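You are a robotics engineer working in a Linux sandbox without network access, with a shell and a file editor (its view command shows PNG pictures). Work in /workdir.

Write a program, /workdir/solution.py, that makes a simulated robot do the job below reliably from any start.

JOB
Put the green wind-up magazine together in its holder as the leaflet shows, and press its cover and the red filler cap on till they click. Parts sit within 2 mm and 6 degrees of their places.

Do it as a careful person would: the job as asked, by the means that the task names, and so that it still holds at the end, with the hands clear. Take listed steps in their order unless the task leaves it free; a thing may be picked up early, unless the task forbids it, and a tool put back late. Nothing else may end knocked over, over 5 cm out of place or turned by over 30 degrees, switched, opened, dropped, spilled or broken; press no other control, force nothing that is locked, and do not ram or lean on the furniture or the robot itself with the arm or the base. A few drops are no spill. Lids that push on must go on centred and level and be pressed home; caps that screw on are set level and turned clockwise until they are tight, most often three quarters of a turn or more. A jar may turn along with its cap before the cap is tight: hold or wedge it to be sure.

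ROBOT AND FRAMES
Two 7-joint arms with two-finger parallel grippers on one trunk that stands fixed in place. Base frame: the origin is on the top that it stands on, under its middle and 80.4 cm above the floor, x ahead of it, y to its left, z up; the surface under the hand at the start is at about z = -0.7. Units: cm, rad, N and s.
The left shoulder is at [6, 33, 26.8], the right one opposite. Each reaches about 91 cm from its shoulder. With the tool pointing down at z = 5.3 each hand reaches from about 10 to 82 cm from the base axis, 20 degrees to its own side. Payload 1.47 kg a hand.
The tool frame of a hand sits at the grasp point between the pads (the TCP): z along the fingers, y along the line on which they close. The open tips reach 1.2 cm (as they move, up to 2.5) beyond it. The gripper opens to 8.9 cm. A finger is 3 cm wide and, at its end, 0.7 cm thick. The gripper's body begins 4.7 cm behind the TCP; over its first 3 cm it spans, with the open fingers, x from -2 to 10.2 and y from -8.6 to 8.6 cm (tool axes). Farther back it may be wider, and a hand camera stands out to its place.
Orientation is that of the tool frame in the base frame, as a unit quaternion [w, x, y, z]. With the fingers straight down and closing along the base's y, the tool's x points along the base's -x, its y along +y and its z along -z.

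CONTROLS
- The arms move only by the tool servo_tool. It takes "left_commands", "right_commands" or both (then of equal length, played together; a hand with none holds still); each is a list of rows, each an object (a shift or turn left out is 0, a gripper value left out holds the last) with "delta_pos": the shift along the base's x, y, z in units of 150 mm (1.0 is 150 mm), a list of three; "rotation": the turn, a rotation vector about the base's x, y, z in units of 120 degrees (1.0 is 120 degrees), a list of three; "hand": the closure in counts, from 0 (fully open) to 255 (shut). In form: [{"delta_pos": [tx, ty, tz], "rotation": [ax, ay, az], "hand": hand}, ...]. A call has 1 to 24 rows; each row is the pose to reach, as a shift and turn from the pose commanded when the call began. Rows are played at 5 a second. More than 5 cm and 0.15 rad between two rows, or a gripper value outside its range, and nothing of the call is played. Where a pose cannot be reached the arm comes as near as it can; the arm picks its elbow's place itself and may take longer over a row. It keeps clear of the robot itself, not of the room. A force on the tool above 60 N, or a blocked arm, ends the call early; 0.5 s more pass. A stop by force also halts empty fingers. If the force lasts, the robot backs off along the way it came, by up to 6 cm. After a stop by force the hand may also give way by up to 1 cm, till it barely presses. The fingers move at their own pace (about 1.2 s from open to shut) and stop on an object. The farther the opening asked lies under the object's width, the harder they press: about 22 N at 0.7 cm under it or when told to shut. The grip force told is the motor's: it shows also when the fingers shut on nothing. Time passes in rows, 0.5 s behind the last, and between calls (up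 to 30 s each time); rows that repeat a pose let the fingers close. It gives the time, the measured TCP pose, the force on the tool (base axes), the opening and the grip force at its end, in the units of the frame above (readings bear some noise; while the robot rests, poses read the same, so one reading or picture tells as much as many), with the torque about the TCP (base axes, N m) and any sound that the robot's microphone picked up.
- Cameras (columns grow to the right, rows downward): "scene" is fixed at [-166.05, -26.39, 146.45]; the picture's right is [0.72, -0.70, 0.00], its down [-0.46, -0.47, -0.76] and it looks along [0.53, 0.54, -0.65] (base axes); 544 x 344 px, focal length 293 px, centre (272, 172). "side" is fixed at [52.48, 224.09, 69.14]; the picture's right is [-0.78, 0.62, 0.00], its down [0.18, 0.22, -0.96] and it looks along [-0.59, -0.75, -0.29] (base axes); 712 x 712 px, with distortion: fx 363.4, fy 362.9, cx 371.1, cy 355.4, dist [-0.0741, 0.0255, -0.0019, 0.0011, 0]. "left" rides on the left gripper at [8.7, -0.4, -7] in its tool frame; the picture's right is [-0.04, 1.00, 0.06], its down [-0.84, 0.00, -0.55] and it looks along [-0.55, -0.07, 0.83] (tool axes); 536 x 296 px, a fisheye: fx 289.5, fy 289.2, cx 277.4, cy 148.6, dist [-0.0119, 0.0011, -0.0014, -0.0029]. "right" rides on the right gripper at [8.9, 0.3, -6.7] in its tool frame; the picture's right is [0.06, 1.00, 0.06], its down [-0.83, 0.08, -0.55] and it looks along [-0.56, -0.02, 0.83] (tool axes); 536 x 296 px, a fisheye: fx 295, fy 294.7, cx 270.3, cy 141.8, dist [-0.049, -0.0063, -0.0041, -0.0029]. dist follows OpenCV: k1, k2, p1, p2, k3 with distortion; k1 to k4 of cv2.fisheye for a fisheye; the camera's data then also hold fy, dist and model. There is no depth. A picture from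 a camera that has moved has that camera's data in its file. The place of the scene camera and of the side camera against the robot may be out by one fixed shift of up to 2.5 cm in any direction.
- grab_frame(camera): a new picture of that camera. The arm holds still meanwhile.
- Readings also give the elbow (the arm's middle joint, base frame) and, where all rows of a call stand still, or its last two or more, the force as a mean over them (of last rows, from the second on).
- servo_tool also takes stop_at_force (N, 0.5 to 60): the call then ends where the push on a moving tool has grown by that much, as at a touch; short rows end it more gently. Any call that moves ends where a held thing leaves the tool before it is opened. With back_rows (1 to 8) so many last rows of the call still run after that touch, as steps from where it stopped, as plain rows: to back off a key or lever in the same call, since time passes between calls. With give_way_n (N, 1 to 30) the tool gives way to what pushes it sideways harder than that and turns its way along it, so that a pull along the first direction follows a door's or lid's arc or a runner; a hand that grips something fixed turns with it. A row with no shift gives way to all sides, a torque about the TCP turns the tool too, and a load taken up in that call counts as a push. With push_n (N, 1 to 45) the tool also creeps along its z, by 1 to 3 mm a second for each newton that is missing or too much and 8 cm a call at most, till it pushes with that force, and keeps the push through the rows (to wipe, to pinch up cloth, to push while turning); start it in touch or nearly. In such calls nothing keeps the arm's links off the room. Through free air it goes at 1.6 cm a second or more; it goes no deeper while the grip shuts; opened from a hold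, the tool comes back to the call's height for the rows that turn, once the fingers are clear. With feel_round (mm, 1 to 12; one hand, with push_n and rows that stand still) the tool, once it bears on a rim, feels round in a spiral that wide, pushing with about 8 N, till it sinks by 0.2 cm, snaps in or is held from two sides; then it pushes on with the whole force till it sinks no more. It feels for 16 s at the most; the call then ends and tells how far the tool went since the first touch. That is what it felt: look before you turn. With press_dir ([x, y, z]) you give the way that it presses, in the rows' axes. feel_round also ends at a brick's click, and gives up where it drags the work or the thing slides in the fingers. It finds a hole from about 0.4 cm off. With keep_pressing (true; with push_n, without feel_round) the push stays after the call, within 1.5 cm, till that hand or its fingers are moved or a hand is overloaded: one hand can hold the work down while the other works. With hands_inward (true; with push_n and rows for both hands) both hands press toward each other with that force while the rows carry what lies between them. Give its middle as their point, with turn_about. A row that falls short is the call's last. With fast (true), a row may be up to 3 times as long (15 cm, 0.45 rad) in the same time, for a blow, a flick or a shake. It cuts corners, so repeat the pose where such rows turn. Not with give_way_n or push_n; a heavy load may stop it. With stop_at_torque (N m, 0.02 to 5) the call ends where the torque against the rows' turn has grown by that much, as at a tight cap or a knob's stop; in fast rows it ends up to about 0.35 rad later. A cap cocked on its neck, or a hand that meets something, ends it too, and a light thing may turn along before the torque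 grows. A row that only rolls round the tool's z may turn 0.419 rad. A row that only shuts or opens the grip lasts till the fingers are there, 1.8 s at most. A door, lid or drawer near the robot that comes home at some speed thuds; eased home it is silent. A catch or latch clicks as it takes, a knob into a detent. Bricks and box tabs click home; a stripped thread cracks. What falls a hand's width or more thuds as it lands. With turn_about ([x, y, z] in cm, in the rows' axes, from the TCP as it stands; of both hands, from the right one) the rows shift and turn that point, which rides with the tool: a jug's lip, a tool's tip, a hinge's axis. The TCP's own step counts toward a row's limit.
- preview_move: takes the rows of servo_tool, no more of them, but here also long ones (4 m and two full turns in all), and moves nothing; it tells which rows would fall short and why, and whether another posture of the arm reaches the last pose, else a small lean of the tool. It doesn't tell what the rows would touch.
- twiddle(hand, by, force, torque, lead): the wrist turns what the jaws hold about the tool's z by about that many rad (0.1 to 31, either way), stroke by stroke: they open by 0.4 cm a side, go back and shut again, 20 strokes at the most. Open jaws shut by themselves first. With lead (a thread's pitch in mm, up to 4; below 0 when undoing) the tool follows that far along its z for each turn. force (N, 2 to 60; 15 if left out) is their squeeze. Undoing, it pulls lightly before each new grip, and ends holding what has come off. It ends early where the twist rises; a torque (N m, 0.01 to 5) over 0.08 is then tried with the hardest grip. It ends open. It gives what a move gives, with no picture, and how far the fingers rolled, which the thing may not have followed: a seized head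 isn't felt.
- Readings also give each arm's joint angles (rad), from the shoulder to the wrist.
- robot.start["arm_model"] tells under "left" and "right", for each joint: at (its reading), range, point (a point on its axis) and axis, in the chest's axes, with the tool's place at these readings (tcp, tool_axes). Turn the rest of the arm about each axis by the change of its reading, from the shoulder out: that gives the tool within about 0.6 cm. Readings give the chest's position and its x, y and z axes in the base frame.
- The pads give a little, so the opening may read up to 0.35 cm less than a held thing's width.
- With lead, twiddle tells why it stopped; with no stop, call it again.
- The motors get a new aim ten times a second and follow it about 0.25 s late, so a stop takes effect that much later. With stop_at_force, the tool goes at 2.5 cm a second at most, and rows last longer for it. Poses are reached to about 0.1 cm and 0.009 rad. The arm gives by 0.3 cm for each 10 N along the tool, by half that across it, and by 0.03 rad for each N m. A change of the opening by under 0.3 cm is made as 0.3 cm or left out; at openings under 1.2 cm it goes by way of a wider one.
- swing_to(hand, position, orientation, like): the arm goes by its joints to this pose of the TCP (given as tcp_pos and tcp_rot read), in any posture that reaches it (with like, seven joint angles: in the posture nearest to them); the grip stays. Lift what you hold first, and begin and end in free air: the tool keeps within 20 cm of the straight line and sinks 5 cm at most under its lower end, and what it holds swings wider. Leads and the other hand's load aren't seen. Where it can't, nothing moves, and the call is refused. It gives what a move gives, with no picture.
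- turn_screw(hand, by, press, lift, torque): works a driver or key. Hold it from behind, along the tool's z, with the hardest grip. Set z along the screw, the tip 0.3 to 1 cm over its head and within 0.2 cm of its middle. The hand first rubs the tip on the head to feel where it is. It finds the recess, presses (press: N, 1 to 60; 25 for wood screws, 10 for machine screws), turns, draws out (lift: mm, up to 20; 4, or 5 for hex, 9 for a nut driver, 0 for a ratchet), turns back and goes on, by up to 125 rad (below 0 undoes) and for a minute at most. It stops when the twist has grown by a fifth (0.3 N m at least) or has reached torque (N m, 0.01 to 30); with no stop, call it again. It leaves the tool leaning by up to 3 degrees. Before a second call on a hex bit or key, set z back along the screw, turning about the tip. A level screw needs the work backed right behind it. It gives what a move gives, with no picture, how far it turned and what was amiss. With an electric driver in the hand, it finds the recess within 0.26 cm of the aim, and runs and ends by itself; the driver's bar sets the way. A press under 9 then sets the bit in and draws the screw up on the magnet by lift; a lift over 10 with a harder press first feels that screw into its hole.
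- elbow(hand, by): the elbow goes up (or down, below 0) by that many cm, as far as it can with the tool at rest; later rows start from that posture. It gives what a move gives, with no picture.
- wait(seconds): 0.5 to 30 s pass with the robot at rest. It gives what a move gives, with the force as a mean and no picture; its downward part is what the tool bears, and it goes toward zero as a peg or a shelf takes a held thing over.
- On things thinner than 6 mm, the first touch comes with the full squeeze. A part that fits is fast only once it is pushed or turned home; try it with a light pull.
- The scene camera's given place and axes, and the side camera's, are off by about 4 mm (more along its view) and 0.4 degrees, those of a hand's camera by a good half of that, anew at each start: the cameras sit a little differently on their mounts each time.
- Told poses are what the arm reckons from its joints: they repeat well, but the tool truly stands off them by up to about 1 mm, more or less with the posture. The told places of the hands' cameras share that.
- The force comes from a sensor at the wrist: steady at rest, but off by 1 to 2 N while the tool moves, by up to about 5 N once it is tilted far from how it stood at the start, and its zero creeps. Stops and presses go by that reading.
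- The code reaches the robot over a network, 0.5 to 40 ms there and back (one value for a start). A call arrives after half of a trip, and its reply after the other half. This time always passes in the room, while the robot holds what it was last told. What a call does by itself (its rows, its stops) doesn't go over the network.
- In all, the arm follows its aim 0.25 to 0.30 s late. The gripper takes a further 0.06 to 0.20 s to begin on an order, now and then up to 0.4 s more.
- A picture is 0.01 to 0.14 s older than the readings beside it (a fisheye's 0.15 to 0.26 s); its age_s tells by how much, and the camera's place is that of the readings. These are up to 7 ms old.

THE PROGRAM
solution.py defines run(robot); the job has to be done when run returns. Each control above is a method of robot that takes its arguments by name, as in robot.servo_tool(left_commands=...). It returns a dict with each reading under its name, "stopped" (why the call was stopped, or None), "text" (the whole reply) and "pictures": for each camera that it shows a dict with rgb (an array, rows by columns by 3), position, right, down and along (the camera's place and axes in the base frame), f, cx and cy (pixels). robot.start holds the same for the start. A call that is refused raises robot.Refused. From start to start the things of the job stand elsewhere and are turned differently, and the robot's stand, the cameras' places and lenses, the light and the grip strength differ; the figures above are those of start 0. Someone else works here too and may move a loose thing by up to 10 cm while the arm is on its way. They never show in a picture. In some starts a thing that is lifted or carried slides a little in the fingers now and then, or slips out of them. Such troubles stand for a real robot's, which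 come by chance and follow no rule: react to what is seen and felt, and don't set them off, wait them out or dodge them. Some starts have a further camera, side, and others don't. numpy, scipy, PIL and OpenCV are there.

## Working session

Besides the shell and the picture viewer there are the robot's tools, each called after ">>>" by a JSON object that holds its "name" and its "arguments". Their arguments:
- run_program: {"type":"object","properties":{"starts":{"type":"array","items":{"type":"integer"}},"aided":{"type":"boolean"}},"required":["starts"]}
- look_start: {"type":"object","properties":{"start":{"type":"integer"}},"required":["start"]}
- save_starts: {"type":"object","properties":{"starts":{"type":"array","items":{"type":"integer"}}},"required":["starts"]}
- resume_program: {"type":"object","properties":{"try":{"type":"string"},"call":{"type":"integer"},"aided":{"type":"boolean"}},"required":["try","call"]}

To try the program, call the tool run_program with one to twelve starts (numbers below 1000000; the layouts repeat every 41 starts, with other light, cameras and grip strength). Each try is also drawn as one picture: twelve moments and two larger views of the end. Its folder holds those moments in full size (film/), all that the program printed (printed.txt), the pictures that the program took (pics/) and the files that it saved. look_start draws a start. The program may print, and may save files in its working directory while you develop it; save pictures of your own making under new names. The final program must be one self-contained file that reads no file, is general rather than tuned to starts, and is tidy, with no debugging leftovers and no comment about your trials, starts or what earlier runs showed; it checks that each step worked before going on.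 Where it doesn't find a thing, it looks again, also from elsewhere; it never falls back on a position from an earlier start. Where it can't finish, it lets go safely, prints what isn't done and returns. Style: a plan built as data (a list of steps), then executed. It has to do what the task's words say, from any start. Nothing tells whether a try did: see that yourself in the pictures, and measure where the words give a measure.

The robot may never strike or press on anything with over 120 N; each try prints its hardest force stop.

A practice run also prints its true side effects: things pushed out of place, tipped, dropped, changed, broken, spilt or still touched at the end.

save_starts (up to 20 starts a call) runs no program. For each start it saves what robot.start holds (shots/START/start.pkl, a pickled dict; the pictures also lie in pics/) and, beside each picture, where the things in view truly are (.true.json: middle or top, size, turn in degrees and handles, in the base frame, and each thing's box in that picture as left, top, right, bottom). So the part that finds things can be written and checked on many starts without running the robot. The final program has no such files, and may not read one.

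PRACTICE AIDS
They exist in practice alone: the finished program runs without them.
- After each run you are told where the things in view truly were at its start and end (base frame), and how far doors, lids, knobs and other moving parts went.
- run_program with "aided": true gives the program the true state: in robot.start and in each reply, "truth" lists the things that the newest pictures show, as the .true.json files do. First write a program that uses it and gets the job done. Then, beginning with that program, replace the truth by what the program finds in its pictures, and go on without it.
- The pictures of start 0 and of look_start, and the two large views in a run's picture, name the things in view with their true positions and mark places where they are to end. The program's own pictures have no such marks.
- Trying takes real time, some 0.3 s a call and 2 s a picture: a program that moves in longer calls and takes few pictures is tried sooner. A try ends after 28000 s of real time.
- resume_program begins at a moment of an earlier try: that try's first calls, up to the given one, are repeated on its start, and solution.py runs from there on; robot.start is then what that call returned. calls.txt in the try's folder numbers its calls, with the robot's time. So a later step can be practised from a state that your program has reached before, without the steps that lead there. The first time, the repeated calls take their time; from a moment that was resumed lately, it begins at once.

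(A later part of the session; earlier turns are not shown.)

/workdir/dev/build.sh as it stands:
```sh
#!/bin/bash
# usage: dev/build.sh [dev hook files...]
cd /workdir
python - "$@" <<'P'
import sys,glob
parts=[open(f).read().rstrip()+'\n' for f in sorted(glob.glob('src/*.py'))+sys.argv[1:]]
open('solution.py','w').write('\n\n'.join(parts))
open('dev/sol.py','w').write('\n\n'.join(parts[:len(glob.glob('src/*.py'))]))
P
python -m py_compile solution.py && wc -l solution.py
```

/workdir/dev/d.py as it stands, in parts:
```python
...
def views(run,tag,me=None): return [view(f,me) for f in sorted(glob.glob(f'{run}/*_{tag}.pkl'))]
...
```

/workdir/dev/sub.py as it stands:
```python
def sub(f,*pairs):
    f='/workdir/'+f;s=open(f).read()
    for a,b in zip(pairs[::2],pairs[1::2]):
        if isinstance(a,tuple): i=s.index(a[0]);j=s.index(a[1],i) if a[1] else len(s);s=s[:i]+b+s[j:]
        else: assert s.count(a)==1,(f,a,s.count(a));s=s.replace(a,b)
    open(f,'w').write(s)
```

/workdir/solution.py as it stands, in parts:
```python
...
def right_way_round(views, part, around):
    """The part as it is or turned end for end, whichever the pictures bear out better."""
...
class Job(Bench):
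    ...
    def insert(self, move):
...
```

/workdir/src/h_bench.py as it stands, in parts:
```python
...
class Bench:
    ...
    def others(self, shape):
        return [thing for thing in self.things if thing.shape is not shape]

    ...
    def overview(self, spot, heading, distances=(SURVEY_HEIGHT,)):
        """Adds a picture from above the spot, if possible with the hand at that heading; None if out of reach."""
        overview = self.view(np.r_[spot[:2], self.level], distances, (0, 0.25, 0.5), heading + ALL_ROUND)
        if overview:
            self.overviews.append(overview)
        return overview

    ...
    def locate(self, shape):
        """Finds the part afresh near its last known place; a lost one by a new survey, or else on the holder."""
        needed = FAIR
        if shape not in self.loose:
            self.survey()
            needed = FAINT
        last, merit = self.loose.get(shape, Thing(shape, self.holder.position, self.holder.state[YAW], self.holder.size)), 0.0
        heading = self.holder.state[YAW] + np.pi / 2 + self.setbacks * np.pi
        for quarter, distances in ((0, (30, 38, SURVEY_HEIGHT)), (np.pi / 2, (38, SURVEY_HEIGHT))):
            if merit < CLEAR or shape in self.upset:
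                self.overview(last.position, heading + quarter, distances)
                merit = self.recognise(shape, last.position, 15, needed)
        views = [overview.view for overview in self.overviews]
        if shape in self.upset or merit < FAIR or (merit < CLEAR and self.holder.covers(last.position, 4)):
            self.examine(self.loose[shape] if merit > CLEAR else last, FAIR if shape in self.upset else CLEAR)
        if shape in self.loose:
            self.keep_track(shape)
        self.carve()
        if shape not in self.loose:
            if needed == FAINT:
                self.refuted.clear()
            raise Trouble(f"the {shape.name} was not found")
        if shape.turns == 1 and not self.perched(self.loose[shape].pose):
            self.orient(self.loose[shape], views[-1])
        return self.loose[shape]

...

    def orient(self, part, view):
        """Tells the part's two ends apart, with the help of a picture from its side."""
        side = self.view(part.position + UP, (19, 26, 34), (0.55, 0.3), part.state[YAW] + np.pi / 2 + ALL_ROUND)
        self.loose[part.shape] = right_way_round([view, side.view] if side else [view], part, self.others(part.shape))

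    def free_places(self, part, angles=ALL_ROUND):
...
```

View /workdir/runs/028_start321/film.png

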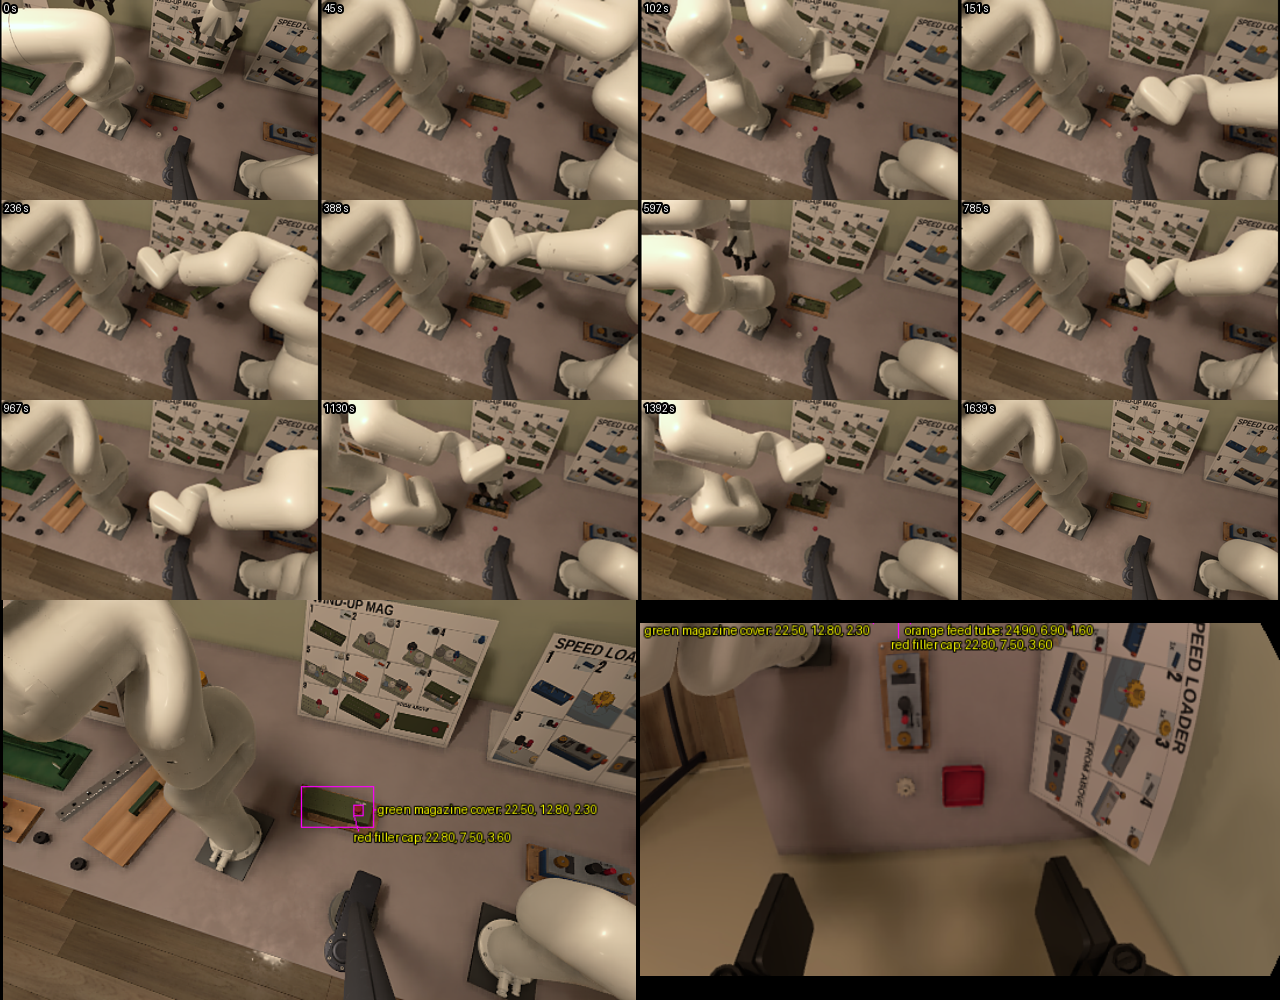

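```bash
cd /workdir && cat src/a_head.py src/b_solids.py src/c_shapes.py; sed -n '1,/^def fit/p' src/d_fit.py
```

```text
"""Assembles the green wind-up magazine in its holder.

The hand cameras survey the bench, are calibrated on the holder, and measure
every part by fitting its edges. Lengths are in cm, angles in rad, forces in N.
"""
from dataclasses import dataclass
from functools import cached_property
from itertools import chain, islice, product

import cv2
import numpy as np
from scipy import ndimage
from scipy.spatial.transform import Rotation

UP = np.array([0.0, 0.0, 1.0])
COMPASS = np.array([[np.cos(angle), np.sin(angle)] for angle in np.radians(np.arange(0, 360, 5))])
FULL_OPENING = 8.88


class Trouble(Exception):
    """A step did not work."""


def turn(vector):
    """The matrix of a rotation vector."""
    return cv2.Rodrigues(np.asarray(vector, float))[0]


def turn_between(start, end):
    return Rotation.from_matrix(end @ start.T).as_rotvec()


def wrap(angle):
    return (angle + np.pi) % (2 * np.pi) - np.pi


def unit(vectors):
    return vectors / (np.linalg.norm(vectors, axis=-1, keepdims=True) + 1e-12)


def tool_axes(heading, pitch=0.0):
    """Fingers down, the camera's side toward `heading` and raised by `pitch`."""
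    return turn([0, 0, heading]) @ turn([0, -pitch, 0]) @ np.diag([1.0, -1.0, -1.0])


def tip_reach(opening):
    """How far the finger tips stand beyond the TCP; they swing on 5.5 cm links."""
    return np.sqrt(5.5 ** 2 - (opening / 2 - 0.89) ** 2) - 3.0


@dataclass
class Pose:
    position: np.ndarray
    axes: np.ndarray

    def shifted(self, shift):
        return Pose(self.position + shift, self.axes)

    def at_height(self, z):
        return Pose(np.r_[self.position[:2], z], self.axes)

    def turned(self, angle):
        """Turned about the vertical through its origin."""
        return Pose(self.position, turn(angle * UP) @ self.axes)

    def world(self, points):
        return points @ self.axes.T + self.position

    def local(self, points):
        return (points - self.position) @ self.axes

    def carry(self, inner):
        """The pose that `inner`, given in this frame, has outside it."""
        return Pose(self.world(inner.position), self.axes @ inner.axes)

    def inverse(self):
        return Pose(self.local(np.zeros(3)), self.axes.T)

    def apart(self, other):
        """The distance to another pose, with a radian counted as 10 cm."""
        return np.linalg.norm(self.position - other.position) + 7 * np.linalg.norm(self.axes - other.axes)
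# ---------------------------------------------------------------- solids

class Box:
    def __init__(self, x, y, z):
        self.low, self.high = np.sort([x, y, z]).T.astype(float)

    def edges(self, eye, spacing):
        """Points on the edges that face the eye, their directions and, on the outline, the way out."""
        bounds = np.array([self.low, self.high])
        facing = np.array([eye < self.low, eye > self.high])
        found = []
        for axis, i, j in product(range(3), (0, 1), (0, 1)):
            a, b = (axis + 1) % 3, (axis + 2) % 3
            length = self.high[axis] - self.low[axis]
            if length < 0.3 or not (facing[i, a] or facing[j, b]):
                continue
            count = max(2, int(length / spacing))
            rows = np.zeros((count, 3, 3))
            rows[:, 0, axis] = self.low[axis] + length * (np.arange(count) + 0.7) / (count + 0.4)
            rows[:, 0, a], rows[:, 0, b] = bounds[i, a], bounds[j, b]
            rows[:, 1, axis] = 1
            if facing[i, a] != facing[j, b]:
                rows[:, 2, a], rows[:, 2, b] = 2 * i - 1, 2 * j - 1
            found.append(rows)
        return np.concatenate(found) if found else np.zeros((0, 3, 3))

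    def hides(self, points, eye, grow=-0.015):
        """Which points' lines of sight pass through the solid."""
        points = np.asfortranarray(points)  # for speed
        way = eye - points + 1e-9
        first, second = (self.low - grow - points) / way, (self.high + grow - points) / way
        enter, leave = np.minimum(first, second).max(-1), np.maximum(first, second).min(-1)
        return (enter < leave) & (leave > 0) & (enter < 1)


class Cylinder:
    """Stands upright; with no height it is a circle, such as the mouth of a hole."""

    def __init__(self, radius, z, at=(0, 0)):
        self.radius, self.at = radius, np.array(at, float)
        self.low, self.high = np.r_[self.at - radius, z[0]], np.r_[self.at + radius, z[1]]

    def edges(self, eye, spacing):
        count = max(12, int(2 * np.pi * self.radius / spacing))
        angles = 2 * np.pi * np.arange(count) / count
        out = np.c_[np.cos(angles), np.sin(angles), np.zeros(count)]
        along = np.c_[-out[:, 1], out[:, 0], np.zeros(count)]
        toward = eye[:2] - self.at
        near = out[:, :2] @ toward > self.radius
        rim = np.r_[self.at, 0] + self.radius * out
        found = [np.stack([rim + self.high[2] * UP, along, out * ~near[:, None]], 1)]
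        height = self.high[2] - self.low[2]
        if height > 0:
            found.append(np.stack([rim + self.low[2] * UP, along, out], 1)[near | (eye[2] < self.low[2])])
        if height > 0 and near.any():
            count = int(height / spacing)
            levels = self.low[2] + height * (np.arange(count) + 0.7) / (count + 0.4)
            for side in (-1, 1):
                angle = np.arctan2(*toward[::-1]) + side * np.arccos(self.radius / np.hypot(*toward))
                rows = np.zeros((count, 3, 3))
                rows[:, 2, :2] = np.cos(angle), np.sin(angle)
                rows[:, 0] = np.c_[self.at + self.radius * rows[:, 2, :2], levels]
                rows[:, 1] = UP
                found.append(rows)
        return np.concatenate(found)

    def hides(self, points, eye, grow=-0.015):
        if self.high[2] - self.low[2] + 2 * grow <= 0:
            return np.zeros(len(points), bool)
        way = eye - points + 1e-9
        ends = np.array([self.low[2] - grow, self.high[2] + grow])
        enter, leave = np.sort((ends - points[:, 2:]) / way[:, 2:]).clip(0, 1).T
        flat, start = way[:, :2], points[:, :2] - self.at
        nearest = np.clip(-(start * flat).sum(1) / (flat * flat).sum(1), enter, leave)
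        return (enter < leave) & (np.hypot(*(start + nearest[:, None] * flat).T) < self.radius + grow)
# ---------------------------------------------------------------- the kit

ROUND = 24


@dataclass(eq=False)
class Shape:
    """Solids at the kit's nominal size; the first is the one that is gripped."""
    name: str
    solids: list
    tint: tuple = None     # weights of the log colours that set it off from its ground
    spacing: float = 0.15  # of the points on its edges
    colour: tuple = None   # ranges of log red/green, green/blue and brightness, less those of the bench
    turns: int = ROUND     # in how many evenly spaced turns about the vertical it is the same

    @property
    def top(self):
        return self.solids[0].high[2]

    @property
    def tilts(self):
        """The turns about its x axis in which it can lie."""
        body = self.solids[0]
        if self.turns == ROUND:
            disc = self.solids[1]
            return 0, np.pi / 2 + np.arctan2(disc.radius - body.radius, self.top - disc.high[2]), np.pi
        return (0,) if body.high[1] > self.top else np.pi / 2 * np.arange(4 // self.turns)


def gear(hub, disc):
    return [Cylinder(hub, (0.57, 1.875)), Cylinder(disc, (0, 0.57)), *[Cylinder(0.295, (z, z)) for z in (0, 1.875)]]


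CORNERS = list(product((-1, 1), (-1, 1)))
PINS = [(-7.119, 0), (-3.483, 0), (-0.761, -1.144), (1.341, 0)]
FILLER_HOLE = (5.19, -0.19)
PLATE = 0.89  # the holder's thickness
FLOOR, BED, RIM, LIP, PIN_TOP = 0.25, 0.33, 1.06, 1.28, 2.08  # heights in the shell; the parts stand at BED

HOLDER = Shape("holder", [
    Box((-10.68, 10.68), (-4.513, 4.513), (-PLATE, 0)),
    *[Box((3.5 * i, 6.45 * i), (2.97 * j, 4.015 * j), (0, 0.55)) for i, j in CORNERS],
    *[Box((8.54 * i, 9.58 * i), (1.58 * j, 2.76 * j), (0, 0.3)) for i, j in CORNERS],
    *[Cylinder(0.336, (0, 0.175), (9.808 * i, 3.733 * j)) for i, j in CORNERS]], (1, -0.3, -0.7), 0.35)
SHELL = Shape("shell", [
    Box((-8.47, 8.47), (-2.89, 2.89), (0, FLOOR)),
    *[Box((-8.47, 8.47), (2.65 * j, 2.89 * j), (0, RIM)) for j in (-1, 1)],
    *[Box((-8.47, -8.23), (1.35 * j, 2.89 * j), (0, RIM)) for j in (-1, 1)],
    Box((8.23, 8.47), (-2.89, 1.06), (0, RIM)), Box((8.0, 8.14), (-2.4, 0.6), (0, LIP)),
    Box((-6.8, 2.2), (2.46, 2.6), (0, LIP)), Box((-6.8, 7.6), (-2.6, -2.46), (0, LIP)),
    Box((3.42, 7.6), (0.9, 1.1), (0, 0.88)), Box((3.42, 7.6), (2.4, 2.6), (0, 0.88)),
    Box((3.9, 7.1), (0.3, 0.5), (0, 0.88)), Box((3.9, 7.1), (-2.22, -2.03), (0, 0.88)),
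    Box((3.33, 3.53), (-1.65, -0.05), (0, 0.88)), Box((7.43, 7.65), (-1.65, -0.05), (0, 0.88)),
    *[Cylinder(0.2, (PIN_TOP, PIN_TOP), pin) for pin in PINS]], (-1.6, 1.6, 0), 0.3, turns=1)
GREY = (-0.15, 0.15), (-0.25, 0.3)
DRUM = Shape("spring drum", gear(1.648, 1.92), colour=(*GREY, (-0.8, 0.8)))
WHEEL = Shape("winding wheel", gear(0.85, 1.72), colour=(*GREY, (-2.0, -0.5)))
IDLER = Shape("idler gear", gear(0.71, 1.02), (-0.7, 0, 0.7), colour=((-1.3, -0.05), (-1.6, -0.22), (-1.6, 0.4)))
FEED = Shape("feed gear", gear(1.0, 1.33), colour=(*GREY, (-0.6, 0.8)))
TUBE = Shape("orange feed tube", [Box((-2.93, 2.26), (-0.6, 0.6), (0.15, 1.875)),
                                  Box((2.2, 2.92), (-0.555, 0.555), (0.15, 1.36))],
             (0.7, 0, -0.7), colour=((0.2, 1.1), (0.35, 2.5), (-0.9, 0.5)), turns=1)
BALLAST = Shape("ballast weight", [Box((-1.9, 1.9), (-1.085, 1.085), (0.15, 1.875))],
                colour=(*GREY, (-1.1, 0.8)), turns=2)
COVER = Shape("green magazine cover", [Box((-8.47, 8.47), (-2.88, 2.88), (0, 1.6)), Cylinder(0.824, (1.6, 1.6), FILLER_HOLE)],
              (-0.3, 1.5, -1.2), 0.25, colour=((-0.4, 0.0), (0.15, 1.0), (-1.0, 0.1)), turns=1)
CAP = Shape("red filler cap", [Cylinder(0.905, (0.6, 1.6)), Cylinder(1.134, (0.36, 0.6)), Cylinder(0.78, (0, 0.36))],
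            (0.7, -0.7, 0), colour=((0.45, 2.5), (-1.2, 0.9), (-1.8, 0.2)))
FINGER_TIPS = Shape("finger tips", [Cylinder(1.0, (0, 1))])

X, Y, Z, YAW, SCALE, STRETCH, ROLL, NOD = range(8)


class Thing:
    """A shape at a place. SCALE is the size of its ground plan and STRETCH that of its height."""

    def __init__(self, shape, position, yaw=0.0, size=(1.0, 1.0), merit=0.0):
        self.shape, self.state = shape, np.r_[position, yaw, size, 0.0, 0.0]
        self.merit = merit  # how clearly it was sighted

    @property
    def position(self):
        return self.state[:3].copy()

    @property
    def size(self):
        return self.state[[SCALE, STRETCH]]

    @property
    def pose(self):
        return Pose(self.position, turn(self.state[YAW] * UP) @ turn([self.state[ROLL], self.state[NOD], 0]))

    @property
    def middle(self):
        return self.world(self.shape.top / 2 * UP)

    @property
    def tilt(self):
        return float(abs(wrap(np.hypot(*self.state[ROLL:]))))

    @property
    def toppled(self):
        return self.tilt > 0.6

    def moved_to(self, pose):
        _, _, z, w = Rotation.from_matrix(pose.axes).as_quat()
        moved = Thing(self.shape, pose.position, wrap(2 * np.arctan2(z, w)), self.size)
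        moved.state[ROLL:] = turn_between(np.eye(3), moved.pose.axes.T @ pose.axes)[:2]
        return moved

    def underside(self):
        return self.world(self.edges(self.position - 500 * UP)[:, 0])[:, 2].min(initial=self.state[Z])

    def world(self, points):
        return self.pose.world(points * self.size[[0, 0, 1]])

    def local(self, points):
        return self.pose.local(points) / self.size[[0, 0, 1]]

    def edges(self, eye, spacing=None):
        eye = self.local(eye)
        return np.concatenate([solid.edges(eye, spacing or self.shape.spacing) for solid in self.shape.solids])

    def hides(self, points, eye, grow=-0.015):
        points, eye = self.local(points), self.local(eye)
        return np.any([solid.hides(points, eye, grow) for solid in self.shape.solids], axis=0)

    def covers(self, point, grow=0.2):
        """Whether the point lies within its ground plan."""
        return self.hides(point[None] - 10 * UP, point + 10 * UP, grow)[0]

    def spheres(self):
        """Its upper edges, as spheres of no radius."""
        points = self.world(self.edges(self.position + 500 * UP, 0.7)[:, 0])
        return np.c_[points, np.zeros(len(points))]

    def free(self, doubt, *indices):
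        """Unknowns for `fit`."""
        return [(self.state, index, doubt) for index in indices]
# ---------------------------------------------------------------- measuring

def sample(image, pixels, interpolation=cv2.INTER_LINEAR):
    count = pixels.size // 2
    grid = np.resize(pixels.astype(np.float32), (count // 256 + 1, 256, 2))
    found = cv2.remap(image, grid, None, interpolation, borderMode=cv2.BORDER_REPLICATE)
    return found.reshape(-1, *image.shape[2:])[:count].reshape(pixels.shape[:-1] + image.shape[2:])


def edge_field(image, valid=...):
    """The direction across the edge at each pixel, as a doubled angle; about 1 long where the edge is clear."""
    slopes = cv2.Scharr(image, -1, 1, 0) + 1j * cv2.Scharr(image, -1, 0, 1)
    energy = (np.abs(slopes) ** 2).sum(2)
    field = (slopes ** 2).sum(2) / (energy + 8 * np.median(energy[valid]) + 0.1)
    return np.dstack([field.real, field.imag]).astype(np.float32)


def across_field(along):
    """What `edge_field` reads on edges that run in these directions."""
    x, y = unit(along).T
    return np.c_[y * y - x * x, -2 * x * y]


class View:
    """A picture of a hand camera, with the pose of the hand that took it."""

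    def __init__(self, picture, tool, opening, mount_error):
        self.picture, self.tool, self.opening, self.mount_error = picture, tool, opening, mount_error
        self.camera = Pose(np.array(picture["position"], float),
                           np.array([picture["right"], picture["down"], picture["along"]], float).T)
        colours = np.asarray(picture["rgb"], np.float32)
        self.image = cv2.GaussianBlur(colours / colours.mean(), (0, 0), 0.6)
        self.field = edge_field(self.image)
        self.open = np.pad(np.ones(np.subtract(colours.shape[:2], 10), np.uint8), 5)  # the pixels that count

    @property
    def eye(self):
        return self.camera.world(self.mount_error[:3])

    @cached_property
    def crisp_field(self):
        """The edge field for a coarse search, with the broad slopes of shadows taken out."""
        field = self.field * self.open[..., None]
        return cv2.GaussianBlur(field, (0, 0), 1.2) - 0.8 * cv2.GaussianBlur(field, (0, 0), 4)

    def project(self, points):
        lens = self.picture
        ray = (points - self.eye) @ (self.camera.axes @ turn(self.mount_error[3:]))
        off_axis = np.hypot(ray[..., 0], ray[..., 1]) + 1e-9
        angle = np.minimum(np.arctan2(off_axis, ray[..., 2]), 1.3)
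        spread = angle * np.polyval([*lens["dist"][3::-1], 1], angle ** 2) / off_axis
        return ray[..., :2] * spread[..., None] * (lens["f"], lens["fy"]) + (lens["cx"], lens["cy"])

    def blot_out(self, spheres):
        for *centre, radius in spheres:
            away = centre - self.eye
            ring = COMPASS @ np.linalg.svd(away[None])[2][1:]
            rays = unit(away) * np.sqrt(max(away @ away - radius ** 2, 1)) + radius * ring
            if (unit(rays) @ self.camera.axes[:, 2]).max() > 0.5:
                cv2.fillPoly(self.open, [self.project(self.eye + rays).astype(np.int32)], 0)

    def sees(self, points):
        """Which points are in the picture and not behind the fingers."""
        seen = sample(self.open, self.project(points), cv2.INTER_NEAREST) > 0
        seen &= unit(points - self.eye) @ self.camera.axes[:, 2] > 0.55
        points, eye = self.tool.local(points), self.tool.local(self.eye)
        half, end = self.opening / 2, tip_reach(self.opening)
        for side in (-1, 1):
            seen &= ~Box((-1.5, 1.5), (side * half, side * (half + 1.1)), (end - 5, end)).hides(points, eye, 0.2)
        return seen & ~Box((-1.5, 1.5), (-9, 9), (-15, end - 4.5)).hides(points, eye, 0.2)

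    def visible_edges(self, thing, around):
        edges = thing.edges(self.eye)
        points = thing.world(edges[:, 0])
        seen = self.sees(points) & ~thing.hides(points, self.eye)
        for other in around:
            if other is not thing:
                seen &= ~other.hides(points, self.eye, -0.015 if other.shape in (HOLDER, SHELL) else 0.1)
        return edges[seen]

    def trace(self, thing, edges):
        """The pixels of the edges, and what the edge field should read there."""
        pixels, ahead = (self.project(thing.world(edges[:, 0] + step * edges[:, 1])) for step in (0, 0.01))
        return pixels, across_field(ahead - pixels)

    def match(self, thing, edges, reach, tinted):
        """Searches across each edge; gives the pixels found, the directions searched and weights."""
        pixels, ahead, outside = self.project(thing.world(edges[:, :1] + edges * [[0], [0.01], [0.01]])).swapaxes(0, 1)
        along = unit(ahead - pixels)
        across = along[:, ::-1] * (1, -1)
        across *= np.where(((outside - pixels) * across).sum(1) < 0, -1, 1)[:, None]
        steps = np.arange(-reach - 1.5, reach + 1.6, 0.5)
        lines = pixels[:, None] + steps[:, None] * across[:, None]
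        colours = np.mean([sample(self.image, lines + side * along[:, None], cv2.INTER_CUBIC)
                           for side in (-1.2, 0, 1.2)], axis=0)
        if tinted:
            tint = ndimage.gaussian_filter1d(np.log(colours.clip(0) + 0.03) @ thing.shape.tint, 1.5, axis=1)
            slope = (tint[:, :-2] - tint[:, 2:]).clip(0)
        else:
            level = np.linalg.norm(colours.mean(1), axis=1, keepdims=True) + 0.1
            slope = np.linalg.norm(colours[:, 2:] - colours[:, :-2], axis=2) / level
        steps, triples = steps[2:-2], np.array([slope[:, :-2], slope[:, 1:-1], slope[:, 2:]])
        peaks = triples[1] * (triples.argmax(0) == 1) * np.exp(-(steps / reach) ** 2)
        best = peaks.argmax(1)
        before, peak, after = triples[:, np.arange(len(best)), best]
        offset = steps[best] + (0.25 * (after - before) / (2 * peak - before - after + 1e-9)).clip(-0.25, 0.25)
        return pixels + offset[:, None] * across, across, peaks.any(1) * peak ** 2 / (peak ** 2 + 0.05 ** 2)


def fit(views, things, unknowns, reaches, around=(), tinted=False):
```

```bash
cd /workdir && sed -n '1,60p' src/e_arm.py; cat src/f_space.py; sed -n '1,/^def fitted_lie(/p' src/g_find.py
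```

```text
# ---------------------------------------------------------------- arms

WRIST_LENGTH = 24.7


def beads(start, end, radius, count):
    """Spheres (x, y, z, radius) in a row."""
    return np.c_[np.linspace(start, end, count), np.full(count, radius)]


def gap_between(first, second):
    apart = np.linalg.norm(first[:, None, :3] - second[None, :, :3], axis=2)
    return (apart - first[:, None, 3] - second[None, :, 3]).min()


POLE = np.vstack([beads([-2, 0, 12], [-15, 0, 70], 2.4, 20), beads([-12, -4, 79], [-12, 4, 79], 6.5, 3)])
# The robot's mast with its foot and bracket: all that it may hide from a camera, and what the arms keep away from.
MAST = np.vstack([beads([0, 0, 1], [0, 0, 6], 5.0, 3), beads([-8, 0, 10], [4.0, 0, 10], 3.4, 6), POLE])
MAST_CORE = np.vstack([beads([0, 0, 1], [0, 0, 6], 3.2, 3), beads([-8, 0, 10], [3.0, 0, 10], 0.8, 8), POLE])


def hand_spheres(pose, opening):
    """The gripper above its finger tips, with its camera and the box opposite."""
    rows = [beads([8.9, 0, -7.6], [9.6, 0, -8.6], 2.3, 2), beads([8, 0, -10], [4, 0, -13], 1.6, 3)]
    for side in (-1, 1):
        finger, end = side * opening / 2, tip_reach(opening)
        rows += [beads([0, side * 1.8, -8.5], [0, side * 1.0, -14], 3.8, 3),
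                 beads([-4.6, side, -9.5], [-4.6, side, -13], 2.2, 2),
                 beads([0, finger + side * 0.4, end - 4], [0, finger + side * 2.6, end - 7.5], 1.8, 3)]
    spheres = np.vstack(rows)
    spheres[:, :3] = pose.world(spheres[:, :3])
    return spheres


class Arm:
    """One arm: its kinematics and its plain moves. `readings` is shared with the other arm."""

    def __init__(self, robot, side, readings):
        self.robot, self.side, self.readings = robot, side, readings
        self.model = {key: np.array(value, float) for key, value in robot.start["arm_model"][side].items()}
        self.chest = np.array(readings["chest position"], float)
        self.shoulder = self.model["point"][0] + self.chest
        self.aim, self.parking = self.pose, self.joints
        picture = robot.start["pictures"][side]
        self.lens = self.pose.local(np.array(picture["position"]))
        self.sight = np.array(picture["along"]) @ self.pose.axes
        self.mount_error = np.zeros(6)
        self.clicks, self.barred = 0, []

    @property
    def pose(self):
        axes = Rotation.from_quat(np.roll(self.readings[self.side + "_tcp_rot"], -1)).as_matrix()
        return Pose(np.array(self.readings[self.side + "_tcp_pos"], float), axes)

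    @property
    def joints(self):
        return np.array(self.readings[self.side + "_joint angles"], float)

    @property
    def opening(self):
# ---------------------------------------------------------------- free space

GRID_CORNER, GRID_SHAPE = np.array([-40, -100, 0]), (140, 220, 46)
TALLEST = 30
AMPLE = 2.5
OVER_KIT = 7.5  # a height above the bench that clears the holder and all parts, which the relief leaves out


def tip_spheres(pose, opening):
    half, end = opening / 2 + 0.4, tip_reach(opening) - 0.4
    spheres = np.vstack([beads([-1.1, side * half, end - up], [1.1, side * half, end - up], 0.45 + 0.1 * up, 4)
                         for side in (-1, 1) for up in (0, 0.8, 2)])
    spheres[:, :3] = pose.world(spheres[:, :3])
    return spheres


def lowest_point(tool, opening, load):
    """The height of the lowest point of the hand and of its load."""
    spheres = np.vstack([hand_spheres(tool, opening), tip_spheres(tool, opening)])
    return np.r_[spheres[:, 2] - spheres[:, 3], tool.world(load)[:, 2]].min()


class Space:
    """Where the arms may go: inside a convex fence, above what stands on the bench and clear of the robot."""

    def __init__(self, arms):
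        self.arms, self.fence = arms, np.zeros(len(COMPASS))
        self.posts = np.vstack([MAST, *map(Arm.pedestal, arms)])
        self.feet = np.array([np.zeros(2), *[arm.shoulder[:2] for arm in arms]])
        for arm in arms:
            self.allow(np.vstack([arm.body(arm.joints), MAST, [*arm.shoulder, 13]]))
        self.set_relief(np.full(GRID_SHAPE[:2], TALLEST), 0.0)

    def other(self, arm):
        return self.arms[arm is self.arms[0]]

    def allow(self, spheres):
        self.fence = np.maximum(self.fence, (spheres[:, :2] @ COMPASS.T + spheres[:, 3:]).max(0))

    def set_relief(self, heights, bench):
        self.heights, self.corner = heights, GRID_CORNER + bench * UP
        solid = np.arange(GRID_SHAPE[2]) <= heights[..., None]
        self.distance = ndimage.distance_transform_edt(~solid) - (ndimage.distance_transform_edt(solid) - 1).clip(0)

    def height_at(self, point):
        return ndimage.map_coordinates(self.heights, (point - self.corner)[:2, None], order=0, mode="nearest")[0]

    def above_relief(self, spheres):
        """The gap to the relief. As that overstates things, gaps under 1 cm only shrink toward 0."""
        cells = (spheres[:, :3] - self.corner).T
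        gap = (ndimage.map_coordinates(self.distance, cells, order=1, mode="nearest") - spheres[:, 3]).min()
        return gap if gap > 1 else 2 / (3 - gap)

    def room(self, arm, postures, opening, load=None):
        """About the least gap that the arm leaves in these postures while the other arm is parked.

        With `load` (points in the tool's frame), these and the finger tips must clear the relief too.
        """
        other, pedestal, least = self.other(arm), arm.pedestal(), np.inf
        fixed = np.vstack([MAST_CORE, other.pedestal(), other.body(other.parking)])
        for joints in postures:
            tool = arm.chain(joints)[2]
            upper, lower = arm.links(joints)
            hand, tips = hand_spheres(tool, opening), tip_spheres(tool, opening)
            outer, whole = np.vstack([lower[4:], hand]), np.vstack([upper, lower, hand])
            if load is not None:
                tips = np.vstack([tips, np.c_[tool.world(load), np.zeros(len(load))]])
                outer = np.vstack([outer, tips])
            inside = (self.fence - whole[:, :2] @ COMPASS.T - whole[:, 3:]).min()
            # Less the margins that the robot keeps from itself, and more once it has turned moves down.
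            spare = min(gap_between(whole, fixed) - 2 - 0.2 * len(arm.barred[:4]), gap_between(hand, pedestal) - 2,
                        gap_between(lower[4:], pedestal) + 0.5, gap_between(tips, self.posts) - 0.6)
            least = min(least, AMPLE + 2 * inside, self.above_relief(outer), 0.7 + min(spare, 2 * spare))
        return least

    def sight_gap(self, arm, pose, target):
        """By how much the camera's line of sight to the target passes the robot's posts."""
        return gap_between(beads(pose.world(arm.lens), target + UP, 0, 16), self.posts)

    def room_at(self, arm, poses, opening, load=None):
        postures = []
        for pose in poses:
            postures.append(arm.posture(pose))
            if postures[-1] is None:
                return -np.inf
        return self.room(arm, postures, opening, load)

    def route(self, arm, goal, load):
        """The lowest way to the goal that leaves ample room, else the roomiest: its room and its stops."""
        start, end = arm.polar(arm.aim), arm.polar(goal)
        wanted = min(self.room(arm, [arm.joints], arm.opening, load), self.room_at(arm, [goal], arm.opening, load))
        wanted = min(AMPLE, wanted - 0.12 * abs(wanted) - 0.02)
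        floor = min(self.corner[2] + OVER_KIT, *[lowest_point(tool, arm.opening, load) for tool in (arm.chain(arm.joints)[2], goal)])
        best = -np.inf, []
        for height, bulge in product(np.arange(min(start[2], end[2]), 60, 5), (0, 7, -7, 15, -15)):
            hops = int(max(np.max(np.abs(end - start) / (9, 1.0, np.inf, 7, 0.35)), abs(bulge) / 4)) + 1
            shares = np.linspace(0, 1, hops + 1)
            path = start + shares[:, None] * (end - start)
            path[:, 0] += bulge * np.sin(np.pi * shares)
            path[:, 2] = path[:, 2].clip(height)
            poses = [arm.aim.at_height(height)][:int(height > start[2] + 0.2)]
            poses += [arm.from_polar(*place) for place in path[1:-1]]
            poses += [goal.at_height(height)][:int(height > end[2] + 0.2)] + [goal]
            postures = [arm.posture(pose) for pose in poses]
            if any(joints is None for joints in postures):
                continue
            room = np.inf
            for before, after in zip([arm.joints, *postures], postures):
                way = np.linspace(before, after, int(np.max(np.abs(after - before) * (12, 10, 6, 8, 4, 5, 2.5))) + 2)[1:]
                dip = floor - min(lowest_point(arm.chain(joints)[2], arm.opening, load) for joints in way)
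                room = min(room, self.room(arm, way, arm.opening, load), AMPLE - 6 * (dip - 0.35))
                if room < best[0]:
                    break
            if room > best[0] + 0.03:
                best = room, list(zip(poses, postures))
            if best[0] >= wanted:
                break
        return best
# ---------------------------------------------------------------- finding things

OPPONENTS = np.array([[1, -1, 0], [0, 1, -1], [1 / 3, 1 / 3, 1 / 3]], np.float32).T
FAINT, FAIR, CLEAR = 0.12, 0.3, 0.42  # merits of a sighting


def ground_grid(centre, half, cell, height):
    """Points of a level square, x along the first index."""
    steps = np.arange(-half, half + cell / 2, cell)
    return np.stack(np.meshgrid(centre[0] + steps, centre[1] + steps, [height], indexing="ij"), -1)[:, :, 0]


def frame_kernel(yaw, cell, outer, inner=(0, 0)):
    """Averages over a turned rectangle, less an inner one; both are given by their half sides."""
    points = np.abs(ground_grid((0, 0), cell * np.ceil(np.hypot(*outer) / cell), cell, 0) @ turn(yaw * UP))[..., :2]
    inside = np.all(points < outer, axis=-1) & ~np.all(points < inner, axis=-1)
    return (inside / inside.sum()).astype(np.float32)


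def outline_score(field, outline, yaw, scale):
    """At each cell, how well an edge field shows the outline, turned and scaled to cells."""
    points, along = (outline[:, :2] @ turn(-yaw * UP))[..., :2].swapaxes(0, 1)
    cells = np.round(points * scale).astype(int)
    half = np.abs(cells).max()
    kernel = np.zeros((2 * half + 1, 2 * half + 1, 2), np.float32)
    np.add.at(kernel, tuple(cells.T + half), across_field(along[:, ::-1]) / len(cells))
    return sum(cv2.filter2D(field[..., k], -1, kernel[..., k], borderType=cv2.BORDER_CONSTANT) for k in (0, 1))


def off_colour(colours, shape):
    return np.abs(colours - colours.clip(*np.array(shape.colour).T)) @ (2, 1.5, 1)


def in_holder(holder):
    shell = Thing(SHELL, holder.position)
    shell.state = holder.state
    return shell


class Overview:
    """A view from high above the bench, with the pixels that show the bare top."""
    SPAN = 36  # how far to either side of the camera it is searched

    def __init__(self, view, robot_spheres):
        self.view = view
        view.blot_out(robot_spheres)
        colours = np.log(cv2.GaussianBlur(view.image, (0, 0), 1.2) + 0.1)
        slope = np.linalg.norm(np.gradient(colours, axis=(0, 1)), axis=(0, 3))
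        smooth = ndimage.binary_erosion(slope < 0.025 + 2.5 * np.percentile(slope, 25), iterations=2, border_value=1)
        lit = smooth & (view.image.mean(2) > 0.25)
        middle = lit & (view.open > 0)
        middle[:, :120] = middle[:, -120:] = False
        colours = cv2.GaussianBlur(np.log(view.image + 0.03) @ OPPONENTS, (0, 0), 2.3)
        self.colour = np.median(colours[middle if middle.any() else ...].reshape(-1, 3), axis=0)
        self.chroma = np.linalg.norm((colours - self.colour)[..., :2], axis=2)
        patches = ndimage.label(lit & (self.chroma < 0.15))[0]
        areas = np.bincount(patches.ravel(), weights=patches.ravel() > 0)
        self.bare = ndimage.binary_dilation(areas[patches] > 0.2 * areas.max(), iterations=3).astype(np.uint8)

    def shows(self, points):
        return self.view.sees(points) & np.all(abs(points - self.view.eye)[:, :2] < self.SPAN - 3, axis=1)

    def colours_at(self, points):
        """Log red/green, green/blue and brightness, less those of the bench."""
        return np.log(sample(cv2.blur(self.view.image, (5, 5)), self.view.project(points)) + 0.03) @ OPPONENTS - self.colour

    def from_above(self, height, cell):
        """A level grid under the camera, and on it: what is seen, colours, edges and the share of bare bench near by."""
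        grid = ground_grid(self.view.eye, self.SPAN, cell, height)
        pixels, seen = self.view.project(grid), self.view.sees(grid)
        image = sample(self.view.image, pixels)
        field = cv2.GaussianBlur(edge_field(image, seen if seen.any() else ...), (0, 0), 0.6) * seen[..., None]
        bare, weight = (cv2.blur(mask.astype(np.float32), (36, 36))
                        for mask in (sample(self.bare, pixels) * seen, seen))
        return grid, seen, np.log(image + 0.03) @ OPPONENTS - self.colour, field, bare / (weight + 1e-3)

    def spot_holder(self, level):
        """Looks for a green oblong in a frame of wood."""
        cell = 0.4
        grid, seen, colours, _, _ = self.from_above(level + 1.2, cell)
        red, yellow = colours[..., 0].clip(-0.3, 0.35) * seen, (colours @ (0.3, 1, 0)).clip(0, 0.3) * seen
        best, holder = 0.11, None
        for yaw in np.radians(np.arange(-180, 0, 3)):
            inside, frame = frame_kernel(yaw, cell, (8.3, 2.8)), frame_kernel(yaw, cell, (10.6, 4.4), (8.7, 3.1))
            outside = frame_kernel(yaw, cell, (12.5, 6.2), (11.3, 5.0))
            score = np.minimum(cv2.filter2D(red, -1, frame) - cv2.filter2D(red, -1, inside),
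                               1.5 * (cv2.filter2D(yellow, -1, inside) - cv2.filter2D(yellow, -1, outside)))
            score *= cv2.filter2D(yellow, -1, frame) > 0.14
            if score.max() > best:
                best, holder = score.max(), Thing(HOLDER, grid.reshape(-1, 3)[score.argmax()] - 0.3 * UP, yaw)
        if holder:
            fit([self.view], [holder, in_holder(holder)], holder.free(2, X, Y) + holder.free(0.1, YAW, SCALE),
                (8, 6, 4, 3), tinted=True)
        return holder

    def spot_part(self, like):
        """The best few places that show the outline and colour of a part which lies as high as `like`."""
        shape, body = like.shape, like.shape.solids[0]
        cell = 0.4 if shape is COVER else 0.2
        solids = shape.solids[:2] if shape.turns == ROUND else [body]
        yaws = [0.0] if shape.turns == ROUND else np.arange(0, np.pi, 1.5 * cell / body.high[0])
        scores = 0
        for solid in solids[::-1]:
            grid, seen, colours, field, bare = self.from_above(round(like.world(solid.high)[2], 1), cell)
            outline = solid.edges(500 * UP, 0.5 * cell)
            scores += np.array([outline_score(field, outline, yaw, like.state[SCALE] / cell) for yaw in yaws])
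        colours = cv2.GaussianBlur(colours, (0, 0), 0.5 * body.high[1] / cell)
        setting = bare.clip(0, 0.35) - 0.35 - off_colour(colours, shape)
        merit = (scores.max(0) / len(solids) + setting) * seen
        peaks = np.argwhere((merit == ndimage.maximum_filter(merit, 15)) & (merit > 0.15))
        return [(merit[i, j], setting[i, j],
                 Thing(shape, np.r_[grid[i, j, :2], like.state[Z]], yaws[scores[:, i, j].argmax()], like.size))
                for i, j in sorted(peaks, key=lambda peak: -merit[tuple(peak)])[:12]]


def find_part(overviews, like, others, doubt):
    """The part at the place, not taken by another thing, that the pictures bear out best, with its merit.

    `doubt(place)` counts against a place; from 1 on it rules the place out. If `like` was clearly seen, its place is favoured.
    """
    spots = sorted((spot for overview in overviews for spot in overview.spot_part(like)), key=lambda spot: -spot[0])
    if like.merit > CLEAR:
        spots.insert(0, (like.merit, 0.15, like))
    tried = []
    for _, setting, part in spots:
        if len(tried) >= (10 if any(merit > CLEAR for merit, _ in tried) else 40):
            break
        if doubt(part.position) >= 1 or any(other.covers(part.position) for other in others):
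            continue
        if any(np.linalg.norm(part.position - thing.position) < 0.35 for _, thing in tried if thing is not like):
            continue
        supports = []
        for view in (overview.view for overview in overviews):
            if view.sees(part.position[None] + UP).all():
                trial = part.moved_to(part.pose)
                measure([view], trial, others, (3, 2, 1.5))
                supports.append(support([view], trial, others))
        supports = sorted(supports)[len(supports) // 3:]
        tried.append((setting - doubt(part.position) + sum(supports) / (len(supports) + 0.25), part))
    return max(tried, key=lambda entry: entry[0], default=(0.0, None))


def likely_middles(overviews, shape, middles, around):
    """Those middles at which most pictures show the part's colour and no bare bench, in small clusters."""
    votes = np.zeros(len(middles))
    for overview in overviews:
        view = overview.view
        wrong = (off_colour(overview.colours_at(middles), shape) > 0.45) | (sample(overview.bare, view.project(middles)) > 0)
        hidden = np.any([other.hides(middles, view.eye, 0.3) for other in around], axis=0)
        votes += np.where(wrong, -1.5, 1) * (view.sees(middles) & ~hidden)
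    middles = middles[votes > 0]
    tiles = middles[:, :2] // 5
    return [middles[(tiles == tile).all(1)] for tile in np.unique(tiles, axis=0)]


def lies_among(views, like, middles, tilt, level):
    """The part at that tilt in each heading, at that of the close-set middles which suits it best; each with a score.

    With a `level`, it rests at that height.
    """
    shape, centre = like.shape, middles.mean(0)
    shifts = [view.project(middles) - view.project(centre) for view in views]
    count = 1 if shape.turns == ROUND and not tilt % np.pi else int(10 + 7 * max(solid.high[0] for solid in shape.solids))
    for heading in 2 * np.pi * np.arange(count) / count:
        part = like.moved_to(Pose(centre, turn(heading * UP) @ turn([tilt, 0, 0])))
        part.state[:3] += centre - part.middle
        if level is not None:
            part.state[Z] += level - part.underside()
        scores = 0
        for view, shift in zip(views, shifts):
            edges = part.edges(view.eye, 2 * shape.spacing)
            pixels, across = view.trace(part, edges[~part.hides(part.world(edges[:, 0]), view.eye)])
            scores += np.tensordot(sample(view.crisp_field, pixels + shift[:, None]), across) / len(pixels)
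        part.state[:3] += middles[scores.argmax()] - centre
        yield scores.max(), part


def fitted_lie(overviews, part, around, on_bench):
```

```bash
cd /workdir && python - <<'E'
import sys;sys.path.insert(0,'dev')
from sub import sub
sub('src/h_bench.py','''        views = [overview.view for overview in self.overviews]
        if shape in self.upset or merit''','''        latest = self.overviews[-1:]
        if shape in self.upset or merit''',
'self.orient(self.loose[shape], views[-1])','self.orient(self.loose[shape], latest)',
'def orient(self, part, view):','def orient(self, part, overviews):',
'''        self.loose[part.shape] = right_way_round([view, side.view] if side else [view], part, self.others(part.shape))
''','''        views = [overview.view for overview in [*overviews, side] if overview]
        self.loose[part.shape] = right_way_round(views, part, self.others(part.shape))
''')
E
dev/build.sh && rm -rf dev/src_029 && cp -r src dev/src_029 && python -c "import ast;ast.parse(open('solution.py').read())" && grep -n -i "truth\|open(\|pickle\|debug\|start [0-9]\|trial run" solution.py | head
```

```text
1995 solution.py
```

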